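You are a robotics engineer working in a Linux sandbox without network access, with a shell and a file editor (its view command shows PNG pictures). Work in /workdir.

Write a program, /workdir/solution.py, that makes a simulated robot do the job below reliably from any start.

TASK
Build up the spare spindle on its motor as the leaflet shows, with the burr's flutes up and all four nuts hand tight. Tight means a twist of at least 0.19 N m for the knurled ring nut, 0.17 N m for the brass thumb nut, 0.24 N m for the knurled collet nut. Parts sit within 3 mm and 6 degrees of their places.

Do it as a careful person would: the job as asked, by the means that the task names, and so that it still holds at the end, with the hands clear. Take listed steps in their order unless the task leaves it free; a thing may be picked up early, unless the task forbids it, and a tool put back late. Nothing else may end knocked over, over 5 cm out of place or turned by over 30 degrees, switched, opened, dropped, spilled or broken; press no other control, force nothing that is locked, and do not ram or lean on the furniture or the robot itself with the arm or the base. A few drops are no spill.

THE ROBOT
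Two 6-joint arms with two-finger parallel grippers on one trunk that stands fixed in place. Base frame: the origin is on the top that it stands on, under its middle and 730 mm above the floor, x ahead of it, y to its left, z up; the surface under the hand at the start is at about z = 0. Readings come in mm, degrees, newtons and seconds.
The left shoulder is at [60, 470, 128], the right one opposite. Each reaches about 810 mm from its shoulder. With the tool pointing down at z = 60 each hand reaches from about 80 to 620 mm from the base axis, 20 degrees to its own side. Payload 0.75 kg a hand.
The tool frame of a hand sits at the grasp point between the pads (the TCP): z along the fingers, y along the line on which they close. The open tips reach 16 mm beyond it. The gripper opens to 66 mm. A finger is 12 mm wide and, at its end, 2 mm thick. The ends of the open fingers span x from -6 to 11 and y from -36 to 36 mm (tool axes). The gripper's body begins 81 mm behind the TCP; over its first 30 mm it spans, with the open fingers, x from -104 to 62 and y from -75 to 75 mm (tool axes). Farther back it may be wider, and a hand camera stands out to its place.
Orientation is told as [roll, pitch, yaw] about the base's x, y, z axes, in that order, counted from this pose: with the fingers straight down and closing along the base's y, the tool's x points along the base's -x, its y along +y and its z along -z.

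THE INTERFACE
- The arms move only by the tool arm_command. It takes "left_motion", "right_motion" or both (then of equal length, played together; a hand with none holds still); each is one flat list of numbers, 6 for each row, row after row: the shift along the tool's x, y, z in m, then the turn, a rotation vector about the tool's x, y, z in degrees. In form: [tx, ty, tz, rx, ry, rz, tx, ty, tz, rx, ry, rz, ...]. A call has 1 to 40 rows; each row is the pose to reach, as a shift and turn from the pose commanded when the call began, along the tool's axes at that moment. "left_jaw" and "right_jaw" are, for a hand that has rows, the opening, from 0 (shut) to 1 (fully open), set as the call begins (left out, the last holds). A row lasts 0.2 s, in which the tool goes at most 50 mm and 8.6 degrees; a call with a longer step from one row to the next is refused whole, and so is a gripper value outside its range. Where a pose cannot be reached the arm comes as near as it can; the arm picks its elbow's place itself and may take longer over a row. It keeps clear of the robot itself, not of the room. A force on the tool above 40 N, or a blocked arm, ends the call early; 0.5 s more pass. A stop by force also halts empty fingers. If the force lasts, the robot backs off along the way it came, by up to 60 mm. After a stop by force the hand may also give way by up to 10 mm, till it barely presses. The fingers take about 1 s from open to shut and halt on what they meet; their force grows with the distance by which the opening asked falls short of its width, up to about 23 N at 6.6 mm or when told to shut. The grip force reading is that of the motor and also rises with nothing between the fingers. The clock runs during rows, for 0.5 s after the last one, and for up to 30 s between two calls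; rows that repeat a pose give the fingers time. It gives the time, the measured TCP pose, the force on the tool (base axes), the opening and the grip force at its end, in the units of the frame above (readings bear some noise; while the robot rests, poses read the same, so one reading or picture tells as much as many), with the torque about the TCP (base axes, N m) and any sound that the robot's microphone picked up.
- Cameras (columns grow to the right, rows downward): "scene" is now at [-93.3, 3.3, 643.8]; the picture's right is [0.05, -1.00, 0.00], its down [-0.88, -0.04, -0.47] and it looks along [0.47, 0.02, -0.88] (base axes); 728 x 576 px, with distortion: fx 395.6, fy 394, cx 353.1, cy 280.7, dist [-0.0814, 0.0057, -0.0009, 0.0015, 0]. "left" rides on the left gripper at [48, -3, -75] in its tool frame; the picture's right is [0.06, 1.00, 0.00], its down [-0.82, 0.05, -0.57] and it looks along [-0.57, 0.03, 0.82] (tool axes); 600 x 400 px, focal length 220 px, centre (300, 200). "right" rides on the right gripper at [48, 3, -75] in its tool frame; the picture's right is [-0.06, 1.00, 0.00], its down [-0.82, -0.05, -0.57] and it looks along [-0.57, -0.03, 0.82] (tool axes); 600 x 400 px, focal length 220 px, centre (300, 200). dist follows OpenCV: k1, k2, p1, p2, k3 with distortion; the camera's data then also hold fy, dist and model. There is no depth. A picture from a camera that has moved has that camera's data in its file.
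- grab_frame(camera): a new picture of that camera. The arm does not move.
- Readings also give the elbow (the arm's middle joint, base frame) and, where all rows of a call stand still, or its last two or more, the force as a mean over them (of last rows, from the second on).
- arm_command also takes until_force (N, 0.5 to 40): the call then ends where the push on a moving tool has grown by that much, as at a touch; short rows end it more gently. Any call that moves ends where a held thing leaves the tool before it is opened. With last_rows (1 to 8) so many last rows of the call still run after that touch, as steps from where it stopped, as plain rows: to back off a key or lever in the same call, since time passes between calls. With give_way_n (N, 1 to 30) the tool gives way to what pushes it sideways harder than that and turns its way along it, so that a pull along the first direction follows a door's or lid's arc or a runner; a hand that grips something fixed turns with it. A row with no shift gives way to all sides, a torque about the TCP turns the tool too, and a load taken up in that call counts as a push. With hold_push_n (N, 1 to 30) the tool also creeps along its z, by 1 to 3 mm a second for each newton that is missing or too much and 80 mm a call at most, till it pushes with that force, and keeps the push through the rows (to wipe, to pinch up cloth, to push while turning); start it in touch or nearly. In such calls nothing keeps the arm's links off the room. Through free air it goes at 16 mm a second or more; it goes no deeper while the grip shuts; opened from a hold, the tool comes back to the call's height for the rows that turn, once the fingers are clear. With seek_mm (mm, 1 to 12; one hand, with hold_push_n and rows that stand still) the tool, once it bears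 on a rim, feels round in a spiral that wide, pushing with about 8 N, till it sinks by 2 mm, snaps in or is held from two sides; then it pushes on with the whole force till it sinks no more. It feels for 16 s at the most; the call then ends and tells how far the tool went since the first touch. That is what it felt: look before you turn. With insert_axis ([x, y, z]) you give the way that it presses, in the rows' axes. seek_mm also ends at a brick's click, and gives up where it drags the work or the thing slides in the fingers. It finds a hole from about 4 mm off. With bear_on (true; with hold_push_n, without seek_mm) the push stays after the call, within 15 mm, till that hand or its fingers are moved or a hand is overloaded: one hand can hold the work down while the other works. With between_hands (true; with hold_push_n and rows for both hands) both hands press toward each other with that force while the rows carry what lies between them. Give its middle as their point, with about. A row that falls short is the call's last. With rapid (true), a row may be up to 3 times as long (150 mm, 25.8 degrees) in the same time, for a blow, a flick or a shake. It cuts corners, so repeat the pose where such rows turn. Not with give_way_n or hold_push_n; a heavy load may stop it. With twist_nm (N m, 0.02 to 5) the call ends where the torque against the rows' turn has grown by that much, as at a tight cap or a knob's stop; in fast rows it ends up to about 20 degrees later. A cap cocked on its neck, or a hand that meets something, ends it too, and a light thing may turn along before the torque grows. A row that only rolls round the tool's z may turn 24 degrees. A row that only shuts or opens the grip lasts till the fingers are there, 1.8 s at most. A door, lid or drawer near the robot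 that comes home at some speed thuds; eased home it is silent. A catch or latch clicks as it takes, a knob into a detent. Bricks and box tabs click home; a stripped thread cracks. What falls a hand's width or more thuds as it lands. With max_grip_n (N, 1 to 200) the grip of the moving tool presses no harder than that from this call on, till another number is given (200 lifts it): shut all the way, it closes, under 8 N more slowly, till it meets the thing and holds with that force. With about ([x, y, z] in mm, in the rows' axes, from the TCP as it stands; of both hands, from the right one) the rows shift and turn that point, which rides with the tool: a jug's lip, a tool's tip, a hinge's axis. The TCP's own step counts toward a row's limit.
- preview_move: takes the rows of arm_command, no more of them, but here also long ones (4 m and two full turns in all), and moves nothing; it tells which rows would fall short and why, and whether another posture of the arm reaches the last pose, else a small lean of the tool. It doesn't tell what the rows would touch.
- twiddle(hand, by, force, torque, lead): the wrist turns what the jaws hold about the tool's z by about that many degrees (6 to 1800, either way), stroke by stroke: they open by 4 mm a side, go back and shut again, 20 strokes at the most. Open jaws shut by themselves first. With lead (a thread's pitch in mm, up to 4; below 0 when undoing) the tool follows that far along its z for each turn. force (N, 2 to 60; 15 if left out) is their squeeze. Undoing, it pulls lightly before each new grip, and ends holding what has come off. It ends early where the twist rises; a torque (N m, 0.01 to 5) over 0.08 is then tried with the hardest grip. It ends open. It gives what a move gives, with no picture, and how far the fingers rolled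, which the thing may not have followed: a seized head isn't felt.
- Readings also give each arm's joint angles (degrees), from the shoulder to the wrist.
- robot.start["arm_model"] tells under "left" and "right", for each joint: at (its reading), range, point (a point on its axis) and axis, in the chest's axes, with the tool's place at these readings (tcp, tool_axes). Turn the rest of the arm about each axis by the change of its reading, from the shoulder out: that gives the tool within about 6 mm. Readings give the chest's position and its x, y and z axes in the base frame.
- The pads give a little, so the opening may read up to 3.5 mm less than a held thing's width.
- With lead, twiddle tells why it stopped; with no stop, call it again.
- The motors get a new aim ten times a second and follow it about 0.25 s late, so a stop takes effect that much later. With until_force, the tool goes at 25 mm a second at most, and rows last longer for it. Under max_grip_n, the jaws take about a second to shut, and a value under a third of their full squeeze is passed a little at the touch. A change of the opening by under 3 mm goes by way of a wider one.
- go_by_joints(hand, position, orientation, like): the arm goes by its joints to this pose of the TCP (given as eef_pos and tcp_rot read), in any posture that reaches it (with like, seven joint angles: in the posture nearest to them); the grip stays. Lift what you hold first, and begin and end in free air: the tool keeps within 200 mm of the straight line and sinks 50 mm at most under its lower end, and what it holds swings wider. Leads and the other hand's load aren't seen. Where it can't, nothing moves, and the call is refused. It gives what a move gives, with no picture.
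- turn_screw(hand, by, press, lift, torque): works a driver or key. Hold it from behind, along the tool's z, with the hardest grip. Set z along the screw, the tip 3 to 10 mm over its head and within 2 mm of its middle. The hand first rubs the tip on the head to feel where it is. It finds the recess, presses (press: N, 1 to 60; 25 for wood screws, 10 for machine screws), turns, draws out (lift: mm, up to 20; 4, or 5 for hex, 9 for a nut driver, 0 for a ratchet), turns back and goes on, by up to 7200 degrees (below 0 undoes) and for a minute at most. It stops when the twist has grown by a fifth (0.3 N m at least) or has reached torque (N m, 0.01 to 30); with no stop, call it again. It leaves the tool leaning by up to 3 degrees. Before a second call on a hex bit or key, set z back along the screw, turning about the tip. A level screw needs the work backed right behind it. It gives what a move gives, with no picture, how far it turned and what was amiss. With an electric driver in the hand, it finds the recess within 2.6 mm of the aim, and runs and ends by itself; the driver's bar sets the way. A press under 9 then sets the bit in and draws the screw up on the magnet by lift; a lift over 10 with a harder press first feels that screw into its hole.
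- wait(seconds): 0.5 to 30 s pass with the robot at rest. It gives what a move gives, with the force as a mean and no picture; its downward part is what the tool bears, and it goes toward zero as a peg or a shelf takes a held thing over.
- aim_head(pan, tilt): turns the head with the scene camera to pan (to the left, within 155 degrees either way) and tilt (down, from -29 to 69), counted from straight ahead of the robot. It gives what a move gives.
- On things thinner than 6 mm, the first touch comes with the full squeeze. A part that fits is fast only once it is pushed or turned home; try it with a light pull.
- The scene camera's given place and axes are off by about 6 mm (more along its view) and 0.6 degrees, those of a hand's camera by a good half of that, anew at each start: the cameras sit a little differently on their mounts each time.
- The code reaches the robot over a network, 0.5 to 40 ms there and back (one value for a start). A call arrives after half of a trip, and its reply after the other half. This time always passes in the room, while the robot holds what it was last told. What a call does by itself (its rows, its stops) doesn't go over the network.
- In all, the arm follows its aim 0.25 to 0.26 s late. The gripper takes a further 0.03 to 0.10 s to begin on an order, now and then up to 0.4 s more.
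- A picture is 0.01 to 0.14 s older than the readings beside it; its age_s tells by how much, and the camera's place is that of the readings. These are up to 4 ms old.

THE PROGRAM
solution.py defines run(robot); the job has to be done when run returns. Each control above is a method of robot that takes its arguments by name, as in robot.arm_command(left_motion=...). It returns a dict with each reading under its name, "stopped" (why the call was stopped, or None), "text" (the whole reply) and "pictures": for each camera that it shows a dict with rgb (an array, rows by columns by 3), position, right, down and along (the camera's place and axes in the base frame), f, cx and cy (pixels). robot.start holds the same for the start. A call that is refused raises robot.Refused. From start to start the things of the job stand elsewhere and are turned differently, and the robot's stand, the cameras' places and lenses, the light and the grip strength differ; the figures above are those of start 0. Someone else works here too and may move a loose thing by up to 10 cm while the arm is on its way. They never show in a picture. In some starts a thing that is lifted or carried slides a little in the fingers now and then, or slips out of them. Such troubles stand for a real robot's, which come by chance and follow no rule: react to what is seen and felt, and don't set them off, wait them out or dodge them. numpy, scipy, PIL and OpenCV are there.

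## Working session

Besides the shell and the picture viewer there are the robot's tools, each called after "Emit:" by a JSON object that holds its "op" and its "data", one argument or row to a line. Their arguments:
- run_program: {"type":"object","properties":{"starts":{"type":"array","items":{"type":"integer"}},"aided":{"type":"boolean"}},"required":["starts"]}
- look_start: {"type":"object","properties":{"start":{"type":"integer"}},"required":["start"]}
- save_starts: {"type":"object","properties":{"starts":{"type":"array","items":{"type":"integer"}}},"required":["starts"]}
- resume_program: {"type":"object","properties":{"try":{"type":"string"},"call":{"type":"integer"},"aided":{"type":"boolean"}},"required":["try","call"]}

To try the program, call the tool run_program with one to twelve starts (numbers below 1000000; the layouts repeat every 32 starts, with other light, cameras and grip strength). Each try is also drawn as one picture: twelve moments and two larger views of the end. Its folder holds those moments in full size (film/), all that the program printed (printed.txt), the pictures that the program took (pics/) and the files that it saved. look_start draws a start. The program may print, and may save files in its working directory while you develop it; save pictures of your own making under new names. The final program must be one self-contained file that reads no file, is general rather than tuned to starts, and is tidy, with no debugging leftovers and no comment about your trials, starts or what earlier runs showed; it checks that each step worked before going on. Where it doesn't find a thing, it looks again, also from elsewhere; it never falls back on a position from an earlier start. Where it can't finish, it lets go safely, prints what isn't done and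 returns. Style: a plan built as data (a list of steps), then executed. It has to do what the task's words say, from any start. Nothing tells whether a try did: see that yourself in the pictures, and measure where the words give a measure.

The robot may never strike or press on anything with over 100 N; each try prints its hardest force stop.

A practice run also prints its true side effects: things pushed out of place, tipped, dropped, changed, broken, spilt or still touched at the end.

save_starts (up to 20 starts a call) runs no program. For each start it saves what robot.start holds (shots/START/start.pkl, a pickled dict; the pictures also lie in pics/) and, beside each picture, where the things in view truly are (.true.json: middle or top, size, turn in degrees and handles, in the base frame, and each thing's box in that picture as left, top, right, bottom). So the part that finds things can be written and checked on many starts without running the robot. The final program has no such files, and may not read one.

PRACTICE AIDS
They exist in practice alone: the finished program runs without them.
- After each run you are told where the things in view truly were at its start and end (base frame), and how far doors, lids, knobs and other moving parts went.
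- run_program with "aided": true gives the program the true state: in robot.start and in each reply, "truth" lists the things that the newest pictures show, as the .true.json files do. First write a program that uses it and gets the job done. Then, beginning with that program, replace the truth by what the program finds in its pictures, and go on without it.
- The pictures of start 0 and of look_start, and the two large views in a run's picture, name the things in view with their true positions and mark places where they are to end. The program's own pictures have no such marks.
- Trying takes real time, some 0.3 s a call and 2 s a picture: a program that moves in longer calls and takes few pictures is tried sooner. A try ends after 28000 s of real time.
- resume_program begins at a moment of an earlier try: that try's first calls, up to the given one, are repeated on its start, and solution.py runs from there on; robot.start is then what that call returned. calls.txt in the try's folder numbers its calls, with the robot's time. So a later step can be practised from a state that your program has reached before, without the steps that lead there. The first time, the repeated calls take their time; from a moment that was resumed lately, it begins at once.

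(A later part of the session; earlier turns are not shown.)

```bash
def plan_grip(part, place, leans, arms, bodies, shunned=()):
    """The next grip that gets a part to its place: straight there, or to where it can be taken better."""
    kind = part.kind
    best = choose_grip(part, [place], arms, bodies, leans, shunned)
    if best and best.cost < 10:
        return best
    spots_, stops = free_spots(kind, arms, bodies), []
    for xy in spots_:
        if onward := choose_grip(Part(kind, standing(kind, xy).T), [place], arms, bodies, leans):
            stops.append(standing(kind, xy, onward.cost + DETOUR))
    options = [best, choose_grip(part, stops, arms, bodies, EASY_LEANS, shunned) if stops else None]
    if part.T[2, 2] < 0.9 and min((grip.cost for grip in options if grip), default=np.inf) > 13:
        sides = [side for xy in spots_ for arm in arms if (side := lying(kind, xy, arm)).cost < 3]
        for side in sides:
            side.cost += DETOUR + (7 if len(leans) > 1 else 16)
        options.append(choose_grip(part, sides, arms, bodies, ALL_LEANS, shunned) if sides else None)
    return min(filter(None, options), key=lambda grip: grip.cost, default=None)
''')
E
cat > k_main.py <<'E'
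from j_work import *

# ---------------------------------------------------------------- the job

ON_SHAFT = (SHAFT_TOP, SHAFT_STEP)
EITHER_END = range(0, 360, 180)

PLAN = [
    Step(DOWEL, Place(DOWEL_HOLES[0], 82, (FLANGE,))),
    Step(DOWEL, Place(DOWEL_HOLES[1], 82, (FLANGE,))),
    Step(SHIELD, Place((0, 0), FLANGE, (SHAFT_TOP, STUD_TOP, SHAFT_STEP, 112), turns=EITHER_END)),
    Step(BEARING, Place((0, 0), 116, ON_SHAFT)),
    Step(SPACER, Place((0, 0), 128, ON_SHAFT)),
    Step(BEARING, Place((0, 0), 144, ON_SHAFT)),
    Step(RING_NUT, Place((0, 0), 161, ON_SHAFT), Thread(pitch=1.5, tight=156, twist=0.19)),
    Step(HOUSING, Place((0, 0), 104, (SHAFT_TOP, 156, 148, 128, 116), guide=30, turns=EITHER_END)),
    Step(THUMB_NUT, Place(STUDS[0], 186, (STUD_TOP,)), Thread(pitch=1.0, tight=180, twist=0.17, at_once=True)),
    Step(THUMB_NUT, Place(STUDS[1], 186, (STUD_TOP,)), Thread(pitch=1.0, tight=180, twist=0.17, at_once=True)),
    Step(DUST_RING, Place((0, 0), 180, (SHAFT_TOP,))),
    Step(COLLET, Place((0, 0), 201.8, (SHAFT_TOP,))),
    Step(BURR, Place((0, 0), 200.8, (228.5,))),
    Step(COLLET_NUT, Place((0, 0), 212, (263, 243, SHAFT_TOP), guide=20), Thread(pitch=1.5, tight=207, twist=0.24)),
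]


def run(robot):
    fitter, to_do = None, list(PLAN)
    try:
        fitter = Fitter(robot)
        fitter.take_stock()
        while to_do:
            fitter.carry_out(to_do[0])
            del to_do[0]
    except (Trouble, robot.Refused) as trouble:
        print(f"Stopped: {trouble}.")
    if fitter:
        fitter.stand_clear()
    if to_do:
        print("Not done: " + ", ".join(step.kind.name for step in to_do) + ".")
    else:
        print("The spindle is built up.")
E
cat > j_work.py <<'E'
from i_bench import *

# ---------------------------------------------------------------- handling parts

STROKE = 130.0            # the wrist rolls so far to either side when it turns a nut
PADS = shift(0, 0, TIP - 4)


@dataclass
class Thread:
    pitch: float
    tight: float              # the height of the nut's foot when it is home
    twist: float              # the least that counts as tight, in N m
    at_once: bool = False     # the nut is held from above and turned before it is let go


@dataclass
class Step:
    kind: Kind
    place: Place
    thread: Thread = None

    @property
    def leans(self):
        return {0: 0.0} if self.thread and self.thread.at_once else EASY_LEANS


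class Fitter(Bench):
    """Takes the parts and fits them."""

    def carry_out(self, step):
        """Does one step, over again where something goes amiss, until the part is seen in its place."""
        shunned, last = [], None
        log('==', step.kind.name, self.now())  # dev
        for _ in range(12):
            grip = None
            try:
                part = self.fetchable(step.kind, step.place.at)
                grip = plan_grip(part, step.place, step.leans, self.arms.values(), self.bodies(part), shunned)
                if grip is None:
                    part, grip = self.make_room(part, shunned)
                log('  grip', part.kind.name, grip.arm.hand, round(grip.cost, 1), 'lean', round(angle(grip.hold[:3, 2], -UP)), grip.hold[:3, 3], 'to', grip.place.at, grip.arm.joints(grip.take).round(), grip.arm.joints(grip.put @ inv(grip.hold)).round())  # dev
                self.take(part, grip)
                T = self.lower(grip.arm, grip.place, grip.put)
                if grip.place is not step.place:
                    self.let_go(grip.arm, T)
                elif self.finish(grip.arm, step, T):
                    return
            except Trouble as trouble:
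                log('  TROUBLE', trouble, self.now())  # dev
                shunned += [grip.take] if grip and not isinstance(trouble, Lost) else []
                last = trouble
                self.recover()
        raise Trouble(f"the {step.kind.name} could not be fitted ({last})")

    def make_room(self, part, shunned):
        """The nearest loose neighbour of a part that cannot be taken, and a grip that brings it to a free spot."""
        for other in sorted(self.loose(), key=lambda other: norm(other.middle - part.middle)):
            if other is not part and norm(other.middle - part.middle) < 130 and (other := self.inspect(other)):
                places = self.parking(other.kind, self.bodies(other))
                if grip := choose_grip(other, places, self.arms.values(), self.bodies(other), ALL_LEANS | EASY_LEANS, shunned):
                    return other, grip
        raise Trouble(f"there is no way to take the {part.kind.name}")

    def parking(self, kind, bodies):
        spots_ = free_spots(kind, self.arms.values(), bodies, 8)
        sides = [lying(kind, xy, arm) for xy in spots_ for arm in self.arms.values() if kind is not SHIELD]
        return [standing(kind, xy, 6 * (kind is BURR) - 3) for xy in spots_] + sides

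    def recover(self):
        """Brings the hands back to a known state: empty, open and in free air."""
        for arm in self.arms.values():
            with contextlib.suppress(Trouble):
                if arm.load and arm.gap < arm.load.kind.width - 6:
                    arm.load = None
                if arm.load:
                    self.put_aside(arm)
                elif arm.gap < JAW - 3 or arm.was_stopped:
                    self.withdraw(arm)

    def put_aside(self, arm):
        kind = arm.load.kind
        self.lift(arm)
        way = best_put(arm, kind, arm.load.T, self.parking(kind, self.bodies()), Obstacles(self.bodies()))
        self.let_go(arm, self.lower(arm, *way[1:]) if way else arm.tool @ arm.load.T)

    def stand_clear(self):
        with contextlib.suppress(Trouble, self.robot.Refused):
            self.recover()
            self.rest()

    # -- taking

    def take(self, part, grip):
        arm, kind = grip.arm, part.kind
        self.go(arm, arm.joints(grip.take @ shift(z=-BACK_OFF)))
        view = self.look(arm)
        seen = refined(Part(kind, part.T, part.flat), [view], self.bodies(part)[:1], 1.2, 2.0)
        log('  close', round(view.share, 2), between(part.T, seen.T), round(seen.share, 2), true(self, kind, part.middle))  # dev
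        keep(view, 'close', bodies=[(kind.name, seen.T)])  # dev
        if seen.share < 0.38:
            self.forget(part)
            raise Lost(f"the {kind.name} is not where it was")
        take = shift(*seen.middle) @ pose(self.turned(part, seen)) @ shift(*-part.middle) @ grip.take
        part.T = seen.T
        stopped = arm.glide(take @ shift(z=-9), jaw=opening_for(kind), until_force=None)
        if stopped or arm.glide(take, 4):
            raise Trouble(f"the hand met something on its way to the {kind.name}")
        arm.settle(take, 0.9, 2)
        log('  at', between(take, arm.tool), arm.force)  # dev
        hold = inv(arm.tool) @ take @ grip.hold
        hold[1, 3] = grip.hold[1, 3]
        arm.set_jaw(0, 2)
        log('  shut', arm.gap)  # dev
        if abs(arm.gap + 1.3 - kind.width) > 3:
            arm.set_jaw(opening_for(kind), 2)
            raise Trouble(f"the {kind.name} is not between the fingers")
        self.forget(part)
        arm.load = Part(kind, hold)
        self.lift(arm)

    @staticmethod
    def turned(part, seen):
        """The rotation from one estimate of a part to another, but for a spin that makes no difference."""
        return swing(part.T[:3, 2], seen.T[:3, 2]) if part.kind.round else seen.T[:3, :3] @ part.T[:3, :3].T

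    def lift(self, arm):
        """Draws the held part straight up, off the bench or off the motor."""
        foot = (arm.tool @ arm.load.T)[:3, 3]
        top = max([SHAFT_TOP] + [carry(part.T, part.shape.high)[2] for part in self.parts if part.fitted])
        rise = top + 8 - foot[2] if norm(foot[:2]) < 8 else 0 if foot[2] > SHAFT_TOP else LIFT
        while rise > 0 and joint_room(arm.rough_joints(shift(z=rise) @ arm.tool)) < 0:
            rise -= 3
        if rise > 0:
            arm.glide(shift(z=rise) @ arm.tool, 7)

    # -- putting

    def measure_held(self, arm, ledges=()):
        """Fits what the hand holds in a new picture; it may have pivoted or slid between the pads.

        If it stands on one of the ledges, that tells its distance better than the picture does.
        """
        view, load, covers = self.look(arm), arm.load, [self.rig] + [part for part in self.parts if part.fitted]
        tool, into = view.camera @ inv(arm.mount), inv(load.T) @ PADS
        body = Body(load.shape, tool @ load.T)
        spread = spread_about(spread_of(0.5, 0.3, 0.7, 0.8, 2, 1), into)
        found = fit(body, [view], spread, covers, (3, 3, 2, 1.5, 1.5), spacing=2)
        slides = np.array([(x, 0, z) for x in np.arange(-4, 4.1, 1.0) for z in np.arange(-8, 8.1, 1.0)])
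        options = []
        for pivot in range(-32, 33, 4):
            held = Part(load.kind, tool @ PADS @ pose(ry(pivot)) @ inv(into))
            steps = slides @ (inv(tool) @ held.T)[:3, :3]
            scores = evidence(held, [view], covers, np.c_[steps, 0 * steps])
            scores = scores - np.abs(scores.max()) * (0.02 * norm(slides, axis=1) + 0.005 * abs(pivot))
            options.append((scores.max(), held.T @ shift(*steps[scores.argmax()])))
        start = max(options, key=lambda option: option[0])[1]
        slid = np.abs(between(PADS, inv(tool) @ start @ into))
        wide = spread_about(spread_of(0.5 + slid[0] / 2, 0.3, 0.7 + slid[2], 0.8, 2 + slid[4], 1.0), into)
        second = fit(body, [view], wide, covers, (3, 3, 2, 1.5, 1.5), start, 2)
        log('   narrow', between(PADS, inv(tool) @ found.T @ into), round(found.share, 2), 'wide', between(PADS, inv(tool) @ second.T @ into), round(second.share, 2), round(view.share, 2))  # dev
        if second.share > found.share + (0.0 if load.kind.width > 20 else 0.1):
            found, spread = second, wide
        T = found.T
        for ledge in ledges:
            if abs(T[2, 3] - ledge) < 2.5:
                doubt = np.linalg.inv(0.3 * found.sharpness + np.linalg.inv(4 * spread))
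                rate = np.r_[T[2, :3], 0, 0, 0]
                T = nudged(T, doubt @ rate * (ledge - 0.3 - T[2, 3]) / (rate @ doubt @ rate + 0.6 ** 2))
        log('   held foot', T[:3, 3], 'mid', carry(T, load.shape.middle), round(angle(T[:3, 2], UP), 1), true(self, load.kind, T[:3, 3]))  # dev
        keep(view, 'hand', bodies=[(load.kind.name, T)])  # dev
        if found.share < 0.25 and abs(arm.gap + 1.3 - load.kind.width) > 3:
            arm.load = None
            raise Lost(f"the {load.kind.name} is not in the fingers")
        load.T = inv(tool) @ T
        return T

    def lower(self, arm, place, put):
        """Leads the held part down to its seat, or as far as it goes; tells where it is."""
        kind, planned = arm.load.kind, arm.load.T

        def tool_for(z):
            return shift(z=z - put[2, 3]) @ put @ inv(arm.load.T)

        def height():
            return (arm.tool @ arm.load.T)[2, 3]

        self.go(arm, arm.joints(tool_for(place.top + 18)))
        self.measure_held(arm)
        if norm(between(planned, arm.load.T)) > 5:
            way = best_put(arm, kind, arm.load.T, [place], Obstacles(self.bodies()))
            if way is None and place.ledges:
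                raise Trouble(f"the {kind.name} has slid in the fingers")
            if way and norm(between(put, way[2])) > 12:
                put = way[2]
            self.go(arm, arm.joints(tool_for(place.top + 18)))
            self.measure_held(arm)
        arm.glide(tool_for(place.top + 11), 5)
        xy, stalls, pecks = carry(put, (0, 0, place.guide))[:2], 0, 0
        while (z := height()) > place.seat - (1.5 if place.ledges else 0.5):
            guide = carry(arm.load.T, (0, 0, place.guide))
            ledge = max([ledge for ledge in place.ledges if ledge < z + 4] + [place.seat])
            if z > ledge + 14 and not stalls:
                arm.glide(tool_for(ledge + 9), 5, free=False, until_force=7)
            else:
                depth = min(2.5, max(1.2, z - place.seat + 1)) + 1.5 * stalls
                arm.glide(shift(z=-depth) @ arm.steered(guide, xy), free=z > place.top + 3)
            log('   down', round(z - height(), 1), carry(arm.tool, guide)[:2] - xy, round(height(), 1), arm.force, round(angle((arm.tool @ arm.load.T)[:3, 2], UP), 1))  # dev
            stalls = stalls + 1 if z - height() < 0.5 else 0
            if stalls > 1:
                if not place.ledges:
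                    break
                T = self.measure_held(arm, place.ledges)
                if T[2, 3] < place.seat + 1.5:
                    break
                if pecks > 3:
                    if T[2, 3] > place.top - 3:
                        raise Trouble(f"the {kind.name} does not go into its place")
                    break
                stalls, pecks = 0, pecks + 1
                arm.glide(tool_for(T[2, 3] + 4), 3, free=False)
                arm.steer(carry(arm.load.T, (0, 0, place.guide)), xy)
                log('   peck', carry(arm.tool, guide)[:2] - xy, round(height(), 1))  # dev
        return arm.tool @ arm.load.T

    def let_go(self, arm, T):
        part, arm.load = Part(arm.load.kind, T), None
        self.parts.append(part)
        arm.set_jaw(opening_for(part.kind), 2)
        self.withdraw(arm)
        return part

    def withdraw(self, arm):
        if arm.was_stopped:
            arm.reset_aim()
        arm.glide(way_out(arm, arm.tool, 2 * round(arm.gap / 2), self.bodies()), 7, free=False)
        arm.set_jaw(JAW, 2)

    # -- finishing

    def finish(self, arm, step, T):
        """Lets a part go at its place and tightens it if it is a nut; tells whether it then sits right."""
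        thread = step.thread
        if thread and thread.at_once and T[2, 3] < step.place.seat + 2.5:
            part, arm.load = Part(step.kind, T), None
            self.parts.append(part)
            self.screw(arm, step, part)
        else:
            part = self.let_go(arm, T)
            if thread and self.sits(arm, part, step.place, step.place.seat):
                arm = self.reach_for_nut(part)
                self.screw(arm, step, part)
        part.fitted = self.sits(arm, part, step.place, thread.tight if thread else step.place.seat)
        return part.fitted

    def sits(self, arm, part, place, height):
        """Looks whether a part sits upright at this height; else notes where it is."""
        view, covers = self.look(arm), [self.rig] + [other for other in self.parts if other.fitted]
        home = shift(*place.at, height) @ pose(rz(180 * round(heading(part.T[:3, 0]) / 180)))
        options = []
        for z, size in [(height, 0.5)] + [(z, 1.2) for z in np.arange(height + 4, max(place.top, part.T[2, 3]) + 5, 6)]:
            body = Body(part.shape, shift(z=z - height) @ home)
            found = fit(body, [view], size ** 2 * spread_of(1.5, 1.5, 2.5, 4, 4, 3), covers, (4, 3, 2, 1.5, 1.5), spacing=2)
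            options.append((found.share + 0.08 * (z == height), found.T))
        share, part.T = max(options, key=lambda option: option[0])
        log('  sits', round(options[0][0], 2), round(share, 2), part.T[:3, 3], 'mid', part.middle, round(part.tilt, 1), true(self, part.kind, part.middle), self.now())  # dev
        keep(view, 'after', bodies=[(part.kind.name, part.T)])  # dev
        if share < 0.38:
            self.forget(part)
            raise Lost(f"the {part.kind.name} is not on the motor")
        part.flat = False
        if abs(part.T[2, 3] - height) > 2.5 or part.tilt > 6:
            return False
        part.T = home
        return True

    def reach_for_nut(self, nut):
        """Brings the open hand that reaches best round a nut, pointing straight down."""
        at = carry(nut.T, (0, 0, nut.kind.heights[0] + TIP - 5))
        poses = {arm: facing(heading(at - arm.root[:3, 3]), 0, at) for arm in self.arms.values()}
        arm = min(poses, key=lambda arm: strain(arm, poses[arm]))
        self.go(arm, arm.joints(way_out(arm, poses[arm], nut.kind.width + 12, self.bodies())))
        self.look(arm)
        arm.set_jaw(nut.kind.width + 12)
        if arm.glide(poses[arm], 6):
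            raise Trouble(f"the hand met something on its way to the {nut.kind.name}")
        arm.settle(poses[arm], 1.0, 2)
        return arm

    def screw(self, arm, step, nut):
        """Turns a nut down, stroke by stroke, till it is tight. The hand stands round it, pointing straight down."""
        thread, xy, opening = step.thread, np.array(step.place.at, float), nut.kind.width + 7
        z, turned = arm.tool[2, 3], 0.0
        full = 360 * (step.place.seat - thread.tight) / thread.pitch
        while turned < full + 900:
            if turned or arm.gap > opening or angle(arm.tool[:3, 2], -UP) > 3:
                arm.set_jaw(opening)
                arm.roll(-STROKE - arm.q[5])
                if arm.was_stopped:
                    arm.reset_aim()
                upright = pose(swing(arm.tool[:3, 2], -UP) @ arm.tool[:3, :3], (*xy, z - thread.pitch * min(turned, full) / 360))
                if norm(between(upright, arm.tool)[2:5]) > 1.5:
                    arm.glide(upright)
                arm.steer(PADS[:3, 3], xy, 0.5, 3)
                arm.set_jaw(0)
                if abs(arm.gap + 1.3 - nut.kind.width) > 3:
                    raise Trouble(f"the {nut.kind.name} is not between the fingers")
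            began = arm.q[5]
            stopped = arm.roll(STROKE - began, twist_nm=0.1)
            tight = stopped and self.tighten(arm, 1.4 * thread.twist + 0.1)
            turned += max(arm.q[5] - began, 20)
            log('  roll', round(arm.q[5] - began), round(turned), carry(arm.tool, PADS[:3, 3]) - (*xy, 0), arm.gap, arm.force, arm.twist, bool(stopped), tight)  # dev
            if tight:
                break
        arm.set_jaw(opening)
        arm.roll(-arm.q[5])
        nut.T = shift(*xy, thread.tight)
        self.withdraw(arm)
        if not tight:
            raise Trouble(f"the {nut.kind.name} does not get tight")

    @staticmethod
    def tighten(arm, twist):
        """Turns on in small steps till the nut bears this twist; tells whether it did."""
        felt = [0.0, 0.0]
        while arm.q[5] < HIGHEST[5] - 5:
            arm.roll(4)
            felt.append(arm.twist)
            log('    more', round(arm.q[5], 1), arm.twist, arm.gap)  # dev
            if min(felt[-1], felt[-2] + 0.09) > twist:
                return True
            if len(felt) > 7 and np.mean(felt[-3:]) < 0.08:
                break
        return False
E
sed -i 's/, until_force=None)/)/' j_work.py
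cat > i_bench.py <<'E'
from h_grip import *

# ---------------------------------------------------------------- the bench

RESTS = {"left": np.array([-12.0, -35.0, 112.0, 0.0, 100.0, 0.0]), "right": np.array([12.0, -35.0, 112.0, 0.0, 100.0, 0.0])}
GAZES = ((3, 55), (3, 65), (20, 50), (-15, 50))

# Views that cover the bench: (point looked at, azimuth, lean, distance).
SURVEY = {
    "left": (((0, 130, MAT), -65, -5, 330), ((-130, 200, 0), -100, -10, 260), ((40, 350, 0), -25, -10, 270),
             ((180, 220, 0), -35, 0, 250), ((150, 20, MAT), -75, 10, 250)),
    "right": (((0, -130, MAT), 65, -5, 330), ((-130, -190, 0), 100, -10, 250), ((10, -340, 0), 30, -10, 250),
              ((120, -230, MAT), 60, -10, 240), ((130, -60, MAT), 75, 10, 250))}


class Bench:
    """The robot, and what it knows of the things before it. Poses are told in the motor's frame."""

    def __init__(self, robot):
        self.robot = robot
        self.rig, self.leaflet, self.parts = Body(RIG, np.eye(4)), [], []
        self.views, self.unclear = [], []         # pictures since a part was last moved, and what they leave open
        motor = next((T for gaze in GAZES if (T := find_motor(head_view(robot, gaze))) is not None), None)
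        if motor is None:
            raise Trouble("the motor is not in sight")
        stand = inv(pose(rz(heading(motor[:3, 0])), (*motor[:2, 3], 0)))
        self.fixtures = fixtures(stand)
        self.arms = {hand: Arm(robot, hand, stand) for hand in HANDS}

    def now(self): return max(arm.reply['time'] for arm in self.arms.values()), self.robot.n  # dev
    def bodies(self, *but):
        return [self.rig] + self.fixtures + self.leaflet + [part for part in self.parts if part not in but]

    def covers(self):
        """What may hide a loose part, other than loose parts."""
        return [self.rig] + self.fixtures[1:] + self.leaflet

    def loose(self, kind=None):
        return [part for part in self.parts if not part.fitted and kind in (None, part.kind)]

    def forget(self, part):
        self.parts.remove(part)
        self.views, self.unclear = [], [part]

    # -- moving

    def go(self, arm, goal):
        """Takes an arm to a posture, with the other one out of its way."""
        if goal is not RESTS[arm.hand]:
            self.rest(arm)
        if arm.was_stopped:
            arm.reset_aim()
        path = route(arm, goal, self.bodies(), 22 if len(arm.sights) > 1 else 50)
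        arm.sag *= 0.4
        stopped = arm.follow(path + path[-1:] * 2, None if arm.load else JAW)
        if stopped:
            raise Trouble(f"the {arm.hand} arm was stopped on its way: {stopped}")

    def rest(self, *but):
        for arm in self.arms.values():
            if arm not in but and np.abs(arm.q - RESTS[arm.hand]).max() > 8:
                self.go(arm, RESTS[arm.hand])

    # -- looking

    def look(self, arm):
        """A picture from a hand, placed by the motor and the board in it."""
        view = arm.snap()
        held = [Body(arm.load.shape, arm.tool @ arm.load.T)] if arm.load else []
        arm.sight(view, self.rig, held + self.parts)
        view.discount([self.rig] + self.leaflet[:1])
        return view

    def look_over(self, gaze):
        """Adds a picture from the head."""
        self.rest()
        view = head_view(self.robot, gaze)
        if (motor := find_motor(view)) is not None:
            view.camera = inv(motor) @ view.camera
            if not self.leaflet and (foot := find_leaflet(view)) is not None:
                self.leaflet = [Body(SHEET, foot @ SHEET_LEAN), Body(SHEET_FOOT, foot)]
            view.discount([self.rig] + self.leaflet[:1])
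            self.views.append(view)
            keep(view, 'head')  # dev

    def look_at(self, arm, target, azimuth, lean, distance, margin=24.0, but=()):
        """Adds a picture from a hand; none if the hand cannot get there."""
        goal = viewpoint(arm, np.array(target, float), self.bodies(*but), azimuth, lean, distance, margin if arm.sights else 70)
        if goal is None:
            return []
        self.go(arm, goal)
        self.views.append(self.look(arm))
        keep(self.views[-1], 'survey' if distance > 235 else 'near', at=target)  # dev
        return self.views[-1:]

    def nearer_arm(self, point):
        return min(self.arms.values(), key=lambda arm: norm(point - arm.root[:3, 3]))

    def survey(self, hands=HANDS, swerve=0):
        for hand in hands:
            for target, azimuth, lean, distance in SURVEY[hand]:
                self.look_at(self.arms[hand], target, azimuth + swerve, lean, distance, 30)

    def note_parts(self):
        found, self.unclear = search(self.views, self.covers(), self.parts)
        self.parts += found
        log('  found', [(p.kind.name[-8:], p.middle.round().tolist(), round(p.tilt), round(p.share, 2)) for p in found], 'unclear', [(p.kind.name[-8:], p.middle.round().tolist(), round(p.score)) for p in self.unclear])  # dev

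    def take_stock(self):
        """Finds the leaflet and the parts."""
        for gaze in GAZES:
            if not self.leaflet:
                self.look_over(gaze)
        self.survey()
        self.note_parts()
        for kind in KINDS:
            with contextlib.suppress(Lost):
                self.seek(kind, kind.count, 1)

    def seek(self, kind, count, rounds=3):
        """Looks further and further afield until so many loose parts of a kind are known."""
        def enough():
            return len(self.loose(kind)) >= count

        for last in [part for part in self.unclear if part.kind is kind and not self.views and not enough()]:
            arm = self.nearer_arm(last.middle)
            self.look_at(arm, last.middle, heading(last.middle - arm.root[:3, 3]), -10, 300)
            self.note_parts()
        for gaze, swerve in zip(GAZES, (0, 30, -30)[:rounds]):
            if not enough() and (swerve or len(self.views) < 8):
                self.views = []
                self.look_over(gaze)
                self.survey(swerve=swerve)
                self.parts = [part for part in self.parts if part.fitted]
                self.note_parts()
            tried = []
            for guess in [part for part in self.unclear if part.kind is kind]:
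                if not enough() and len(tried) < 5 and all(norm(guess.middle - other.middle) > 20 for other in tried):
                    tried.append(guess)
                    if not any(guess.meets(part) for part in self.parts):
                        self.inspect(guess)
        if not enough():
            raise Lost(f"the {kind.name} is nowhere to be seen")

    def inspect(self, part):
        """Looks closely at a part, from two sides unless it plainly stands upright; None if it isn't there."""
        arm, views, found = self.nearer_arm(part.middle), [], part
        azimuth, covers = heading(part.middle - arm.root[:3, 3]), self.covers() + [p for p in self.parts if p is not part]
        kinds = next(kinds for _, _, kinds in CLUES if part.kind in kinds)
        kinds = [kind for kind in kinds if kind is part.kind or sum(p.kind is kind for p in self.parts) < kind.count]
        for swerve, lean in ((0, 25), (80, 0), (-80, 0)):
            views += self.look_at(arm, found.middle, azimuth + swerve, lean, 115 + 1.5 * part.shape.radius, but=[part])
            if views:
                found = max((locate(kind, views, part.middle[:2], 8, covers) for kind in kinds), key=lambda p: p.score)
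                log('  inspect', found.kind.name, found.middle, round(angle(found.T[:3, 2], UP)), found.flat, round(found.share, 2), round(found.score), true(self, found.kind, found.middle))  # dev
                keep(views[-1], 'inspect', bodies=[(found.kind.name, found.T)])  # dev
                if found.share > SURE and (found.flat and found.tilt < 3 or len(views) > 1) or found.share < 0.3:
                    break
        if found.share < 0.45:
            if part in self.parts:
                self.forget(part)
            return None
        self.parts = [other for other in self.parts if other is not part] + [found]
        return found

    def fetchable(self, kind, xy):
        """A loose part of this kind, just seen from close by; of two, the one that lies to the side of xy."""
        self.seek(kind, 1)
        part = max(self.loose(kind), key=lambda part: part.middle[1] * np.sign(xy[1] + 0.5) + 1000 * (part.middle[2] > FLANGE))
        if part.middle[2] > FLANGE:
            return part
        found = self.inspect(part)
        if found is None or found.kind is not kind:
            raise Lost(f"the {kind.name} is not where it was")
        return found
E
python - <<'E'
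from edit import *
redef('g_find.py','head_view','''
def head_view(robot, gaze):
    robot.aim_head(pan=gaze[0], tilt=gaze[1])
    picture = robot.grab_frame(camera="scene")["pictures"]["scene"]
    return View(picture, camera_of(picture))
''')
sub('d_arm.py','''        self.gap = reply[self.hand + "_finger_gap"]
''','''        self.gap, self.twist = reply[self.hand + "_finger_gap"], reply[self.hand + "_wrist_torque"][2]
        self.force = reply[self.hand + "_wrist_force"]  # dev
''')
sub('devtools.py','from j_work import *','from k_main import *')
E
cat > plantest.py <<'E'
import os,sys;sys.path.insert(0,'/workdir/dev');os.chdir('/tmp')
from devtools import *
from truth import things
def fake(s):
    L,m=things(s);stand=shift(-m[0],-m[1]);arms=[]
    for h in HANDS:
        a=Arm.__new__(Arm);a.hand=h;a.root=stand@pose(p=SHOULDERS[h]);a.errors=np.zeros(len(DOUBT));a.drift=np.eye(4);a.gap=66;a.lens=LENSES[h];a.load=None;arms.append(a)
    f=f'/workdir/dev/layouts/{s}.pkl';K={k.name:k for k in KINDS}
    if not os.path.exists(f):
        st=pickle.load(open(f'/workdir/shots/{s}/start.pkl','rb'));p=st['pictures']['scene'];v=View(p,camera_of(p));v.camera=inv(find_motor(v))@v.camera
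        foot=find_leaflet(v);P=[]
        for t in L:
            k=K.get(t['name']);xy=t['p'][:2]
            if not k:continue
            if t['tilt']<3 or t['tilt']>177:R=rz(t['yaw']+90)@ry(t['tilt'])
            elif t['tilt']<80:R=tipped(downhill(xy,k.shape.radius+5) or 0,t['tilt'])@rz(t['yaw']+90)
            else:R=locate(k,[v],xy,3,[]).T[:3,:3];R=tipped(heading(R[:,2]),k.lying)@rz(heading(R[:,2]))
            T=rested(k.shape,R,xy) if k is not BURR else shift(*BURR_HOLE,MAT)
            if 3<t['tilt']<80:T[2,3]+=t['p'][2]-carry(T,k.shape.middle)[2]
            P.append((k.name,T))
        os.makedirs('/workdir/dev/layouts',exist_ok=True);pickle.dump((foot,P),open(f,'wb'))
    foot,P=pickle.load(open(f,'rb'))
    return stand,arms,[Part(K[n],T) for n,T in P],[Body(SHEET,foot@SHEET_LEAN),Body(SHEET_FOOT,foot)]
if __name__=='__main__':
  for s in map(int,sys.argv[1:]):
    stand,arms,P,LF=fake(s);t0=time.time();out=[]
    for st in PLAN:
        k=st.kind;C=[p for p in P if p.kind is k and not p.fitted]
        if not C:print('  missing',k.name);P.append(Part(k,st.place.T));P[-1].fitted=True;continue
        p=max(C,key=lambda p:p.middle[1]*np.sign(st.place.at[1]+.5));line=f'  {k.name:20}{p.middle[:2].round()} {round(p.tilt)}';n=0;worst=0
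        for n in range(5):
            B=[Body(RIG,np.eye(4))]+fixtures(stand)+LF+[o for o in P if o is not p]
            g=plan_grip(p,st.place,st.leans,arms,B)
            if not g:line+=' NONE';worst=99;break
            z=g.hold[:3,2];worst=max(worst,g.cost)
            line+=f" | {g.arm.hand[0]} c{g.cost:.1f} lean {np.degrees(np.arctan2(-z[0],-z[2])):.0f} world {angle(g.take[:3,2],-UP):.0f}"+('' if g.place is st.place else f" to {np.round(g.place.at)} {angle(g.put[:3,2],UP):.0f}")
            p.T=g.put
            if g.place is st.place:break
        if n or worst>7.5:print(s,line,flush=True)
        p.T=st.place.T if not st.thread else shift(*st.place.at,st.thread.tight);p.fitted=True
    print('layout',s,stand[0,3],round(time.time()-t0),flush=True)
E
export OPENBLAS_NUM_THREADS=1; timeout 570 python plantest.py $(seq 0 2 31) > /tmp/o1 2>&1 & timeout 570 python plantest.py $(seq 1 2 31) > /tmp/o2 2>&1; wait; cat /tmp/o1 /tmp/o2
```

```text
0   brass thumb nut     [-61. -96.] 0 NONE
layout 0 -240.0 15
2   steel dowel         [176. -20.] 0 NONE
2   brass thumb nut     [-150. -206.] 180 | r c30.1 lean 140 world 40 to [ -13. -187.] 90 | r c19.2 lean 60 world 33 to [ -87. -204.] 0 | r c3.2 lean -0 world 0
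layout 2 -290.0 21
4   steel dowel         [136. -79.] 0 | r c12.9 lean 30 world 30 to [-183.   60.] 0 | l c3.7 lean 10 world 10
4   nose housing        [188. 367.] 90 | l c9.4 lean 70 world 20
4   brass thumb nut     [  36. -196.] 0 | r c10.7 lean 30 world 30 to [-183.   60.] 0 | l c0.0 lean -0 world 0
layout 4 -290.0 21
6   steel dowel         [  33. -229.] 0 | r c12.1 lean 10 world 10 to [-183. -132.] 0 | l c6.9 lean 30 world 30
6   end shield          [ 16. 182.] 0 | l c7.9 lean 30 world 30
6   brass thumb nut     [ 156. -143.] 0 | r c12.7 lean 30 world 30 to [-183.   60.] 0 | l c0.0 lean -0 world 0
layout 6 -290.0 25
8   brass thumb nut     [157.  23.] 0 NONE
8   brass thumb nut     [ 139. -124.] 0 | r c10.3 lean 20 world 20 to [ -15. -180.] 0 | r c3.2 lean -0 world 0
layout 8 -290.0 17
10   steel dowel         [ -25. -201.] 0 | r c11.6 lean 20 world 20 to [-183.   36.] 0 | l c3.7 lean 10 world 10
10   end shield          [-144.  138.] 8 | l c7.9 lean 30 world 22
10   brass thumb nut     [  29. -126.] 0 | r c10.7 lean 30 world 30 to [-183.   60.] 0 | l c0.0 lean -0 world 0
10   knurled collet nut  [189. -30.] 0 NONE
layout 10 -290.0 41
12   steel dowel         [194. -41.] 0 NONE
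12   end shield          [ 27. 166.] 0 | l c8.0 lean 30 world 30
12   brass thumb nut     [ -72. -324.] 0 | r c12.4 lean 30 world 30 to [-183.   60.] 0 | l c0.0 lean -0 world 0
12   brass thumb nut     [ 100. -350.] 52 | r c8.6 lean -0 world 52
layout 12 -290.0 24
14   steel dowel         [ 162. -264.] 90 | r c18.4 lean 110 world 20 to [ -84. -171.] 90 | r c14.6 lean 90 world 0 to [-231. -219.] 90 | r c14.4 lean 90 world 0 to [-231. -219.] 90 | r c14.4 lean 90 world 0 to [-231. -219.] 90 | r c14.4 lean 90 world 0 to [-231. -219.] 90
14   nose housing        [-36. 405.] 90 | l c9.2 lean 70 world 20
14   brass thumb nut     [ -17. -123.] 0 | r c10.7 lean 30 world 30 to [-183.   60.] 0 | l c0.0 lean -0 world 0
layout 14 -290.0 101
16   steel dowel         [ 162. -262.] 0 | r c12.3 lean 10 world 10 to [-183. -132.] 0 | l c6.9 lean 30 world 30
16   brass thumb nut     [95. 43.] 0 | l c15.8 lean 30 world 30 to [-183. -132.] 0 | r c3.3 lean -0 world 0
16   knurled collet nut  [ 171. -299.] 90 | r c13.5 lean 100 world 10 to [-231. -216.] 90 | r c6.8 lean 60 world 33
layout 16 -290.0 26
18   end shield          [150.  23.] 10 | l c10.4 lean 40 world 34
layout 18 -240.0 23
20   steel dowel         [  13. -113.] 0 | r c11.8 lean 10 world 10 to [ -87. -132.] 0 | l c6.5 lean 30 world 30
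20   end shield          [-82. 386.] 6 | l c11.4 lean 30 world 34
20   nose housing        [-198.   83.] 90 | l c13.2 lean 90 world 0 to [-231.  170.] 90 | l c12.9 lean 90 world 0 to [-231.  170.] 90 | l c12.9 lean 90 world 0 to [-231.  170.] 90 | l c12.9 lean 90 world 0 to [-231.  170.] 90 | l c12.9 lean 90 world 0 to [-231.  170.] 90
20   brass thumb nut     [134. -46.] 0 | r c13.4 lean 30 world 30 to [-183.   60.] 0 | l c0.0 lean -0 world 0
20   brass thumb nut     [ 159. -268.] 90 | r c24.0 lean 100 world 10 to [ -85. -211.] 90 | r c15.7 lean 60 world 30 to [ -87. -204.] 0 | r c3.2 lean -0 world 0
layout 20 -290.0 84
22   steel dowel         [  43. -252.] 0 | r c11.8 lean 10 world 10 to [ -87. -132.] 0 | l c6.5 lean 30 world 30
22   brass spacer        [-108.  375.] 0 | l c7.5 lean 20 world 20
22   brass thumb nut     [ -74. -287.] 0 | r c12.0 lean 30 world 30 to [-183.   60.] 0 | l c0.0 lean -0 world 0
layout 22 -290.0 28
24   steel dowel         [ -39. -247.] 0 | r c12.2 lean 10 world 10 to [-183. -132.] 0 | l c6.9 lean 30 world 30
24   end shield          [171. 316.] 10 | l c8.1 lean 30 world 24
24   brass thumb nut     [98. 13.] 0 | l c17.9 lean 30 world 30 to [-183. -132.] 0 | r c3.3 lean -0 world 0
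layout 24 -290.0 30
26   steel dowel         [ 161. -129.] 90 | r c21.1 lean 100 world 18 to [-231. -219.] 90 | r c12.2 lean 70 world 25
26   brass thumb nut     [174.  -9.] 0 | l c18.4 lean 40 world 40 to [-183.   60.] 0 | l c0.0 lean -0 world 0
layout 26 -290.0 28
28   ball bearing        [-213.  308.] 0 | l c11.6 lean 20 world 20
28   nose housing        [-206.  170.] 90 | l c7.8 lean 70 world 20
28   brass thumb nut     [ 156. -201.] 0 | r c11.3 lean 30 world 30 to [-183.   60.] 0 | l c0.0 lean -0 world 0
28   spring collet       [159. -95.] 84 NONE
layout 28 -290.0 26
1   steel dowel         [ -54. -108.] 0 | r c11.6 lean 50 world 50
1   brass thumb nut     [  93. -331.] 0 NONE
layout 1 -190.0 30
3   steel dowel         [-132. -279.] 90 | r c11.6 lean 50 world 40
3   end shield          [-151.  264.] 7 | l c8.8 lean 30 world 23
3   ball bearing        [263.  15.] 0 NONE
3   knurled ring nut    [184.  23.] 0 NONE
3   brass thumb nut     [ 85. -98.] 0 | r c11.4 lean 30 world 30 to [-183.   60.] 0 | l c0.0 lean -0 world 0
layout 3 -290.0 22
5   end shield          [ 84. 191.] 0 | l c9.0 lean 40 world 40
5   brass thumb nut     [  64. -188.] 0 | r c10.7 lean 30 world 30 to [-183.   60.] 0 | l c0.0 lean -0 world 0
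5   brass thumb nut     [ 155. -295.] 56 | r c17.5 lean 60 world 4 to [ -87. -204.] 0 | r c3.2 lean -0 world 0
layout 5 -290.0 17
7   steel dowel         [  71. -208.] 0 | r c12.1 lean 10 world 10 to [-183. -132.] 0 | l c6.9 lean 30 world 30
7   brass thumb nut     [159. 105.] 0 | l c8.5 lean 20 world 20 to [-183.   60.] 0 | l c0.0 lean -0 world 0
layout 7 -290.0 26
9   steel dowel         [ -89. -180.] 0 | r c12.2 lean 10 world 10 to [-183. -132.] 0 | l c6.9 lean 30 world 30
9   end shield          [169.  22.] 7 | l c12.0 lean 40 world 37
9   brass thumb nut     [-130.  100.] 90 | l c24.0 lean 60 world 33 to [-183. -132.] 0 | r c3.3 lean -0 world 0
layout 9 -290.0 49
11   knurled ring nut    [208. -35.] 0 NONE
11   nose housing        [-110.  336.] 20 NONE
11   brass thumb nut     [ -76. -100.] 0 | r c10.7 lean 30 world 30 to [-183.   60.] 0 | l c0.0 lean -0 world 0
layout 11 -290.0 23
13   end shield          [166. 105.] 8 | l c9.7 lean 30 world 23
13   knurled ring nut    [225. -10.] 0 NONE
13   nose housing        [-135.  253.] 90 | l c8.3 lean 50 world 40
13   brass thumb nut     [-148. -222.] 0 NONE
layout 13 -240.0 21
15   steel dowel         [160. 135.] 90 | l c9.6 lean 70 world 20
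15   ball bearing        [-112.  293.] 0 | l c8.6 lean 30 world 30
15   brass thumb nut     [  56. -208.] 0 NONE
15   dust ring           [-102. -369.] 0 | r c7.7 lean 20 world 20
layout 15 -190.0 20
17   steel dowel         [  45. -179.] 0 | r c12.2 lean 10 world 10 to [-183. -132.] 0 | l c6.9 lean 30 world 30
17   brass thumb nut     [ 156. -279.] 0 | r c15.9 lean 30 world 30 to [-183.   60.] 0 | l c0.0 lean -0 world 0
17   dust ring           [149.  33.] 36 | l c10.3 lean 50 world 24
layout 17 -290.0 51
19   brass thumb nut     [ -99. -220.] 0 | r c11.1 lean 30 world 30 to [-183.   60.] 0 | l c0.0 lean -0 world 0
19   dust ring           [201. -40.] 0 NONE
layout 19 -290.0 16
21   steel dowel         [193.  23.] 0 | l c9.9 lean 40 world 40
21   end shield          [-25. 192.] 0 | l c7.5 lean 30 world 30
21   brass thumb nut     [161.  20.] 90 NONE
layout 21 -290.0 11
23   steel dowel         [ 161. -113.] 90 NONE
23   end shield          [-144.  206.] 8 | l c9.6 lean 30 world 25
23   nose housing        [212. -20.] 90 NONE
23   brass thumb nut     [ -96. -218.] 0 | r c11.1 lean 30 world 30 to [-183.   60.] 0 | l c0.0 lean -0 world 0
layout 23 -290.0 22
25   steel dowel         [183. -10.] 0 | l c10.8 lean 40 world 40
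25   brass thumb nut     [157.  24.] 0 NONE
layout 25 -290.0 17
27   steel dowel         [ -29. -136.] 0 | r c11.7 lean 50 world 50
27   end shield          [ 64. 311.] 0 | l c12.6 lean -0 world 0 to [249. 348.] 0 | l c8.7 lean 30 world 30
27   brass spacer        [-153.  293.] 0 | l c11.8 lean 20 world 20
27   brass thumb nut     [  40. -103.] 0 NONE
layout 27 -190.0 58
29   steel dowel         [  60. -216.] 0 | r c10.1 lean 10 world 10 to [ -87. -132.] 0 | l c4.8 lean 30 world 30
29   nose housing        [219. 181.] 90 | l c13.2 lean 100 world 10 to [-234.  194.] 90 | l c12.5 lean 90 world 0 to [-234.  194.] 90 | l c12.5 lean 90 world 0 to [-234.  194.] 90 | l c12.5 lean 90 world 0 to [-234.  194.] 90 | l c12.5 lean 90 world 0 to [-234.  194.] 90
29   brass thumb nut     [104. -44.] 0 NONE
29   spring collet       [160.  36.] 84 NONE
layout 29 -240.0 47
31   brass thumb nut     [   1. -350.] 45 | r c11.2 lean 30 world 15 to [ -15. -180.] 0 | r c0.0 lean -0 world 0
layout 31 -190.0 15
```

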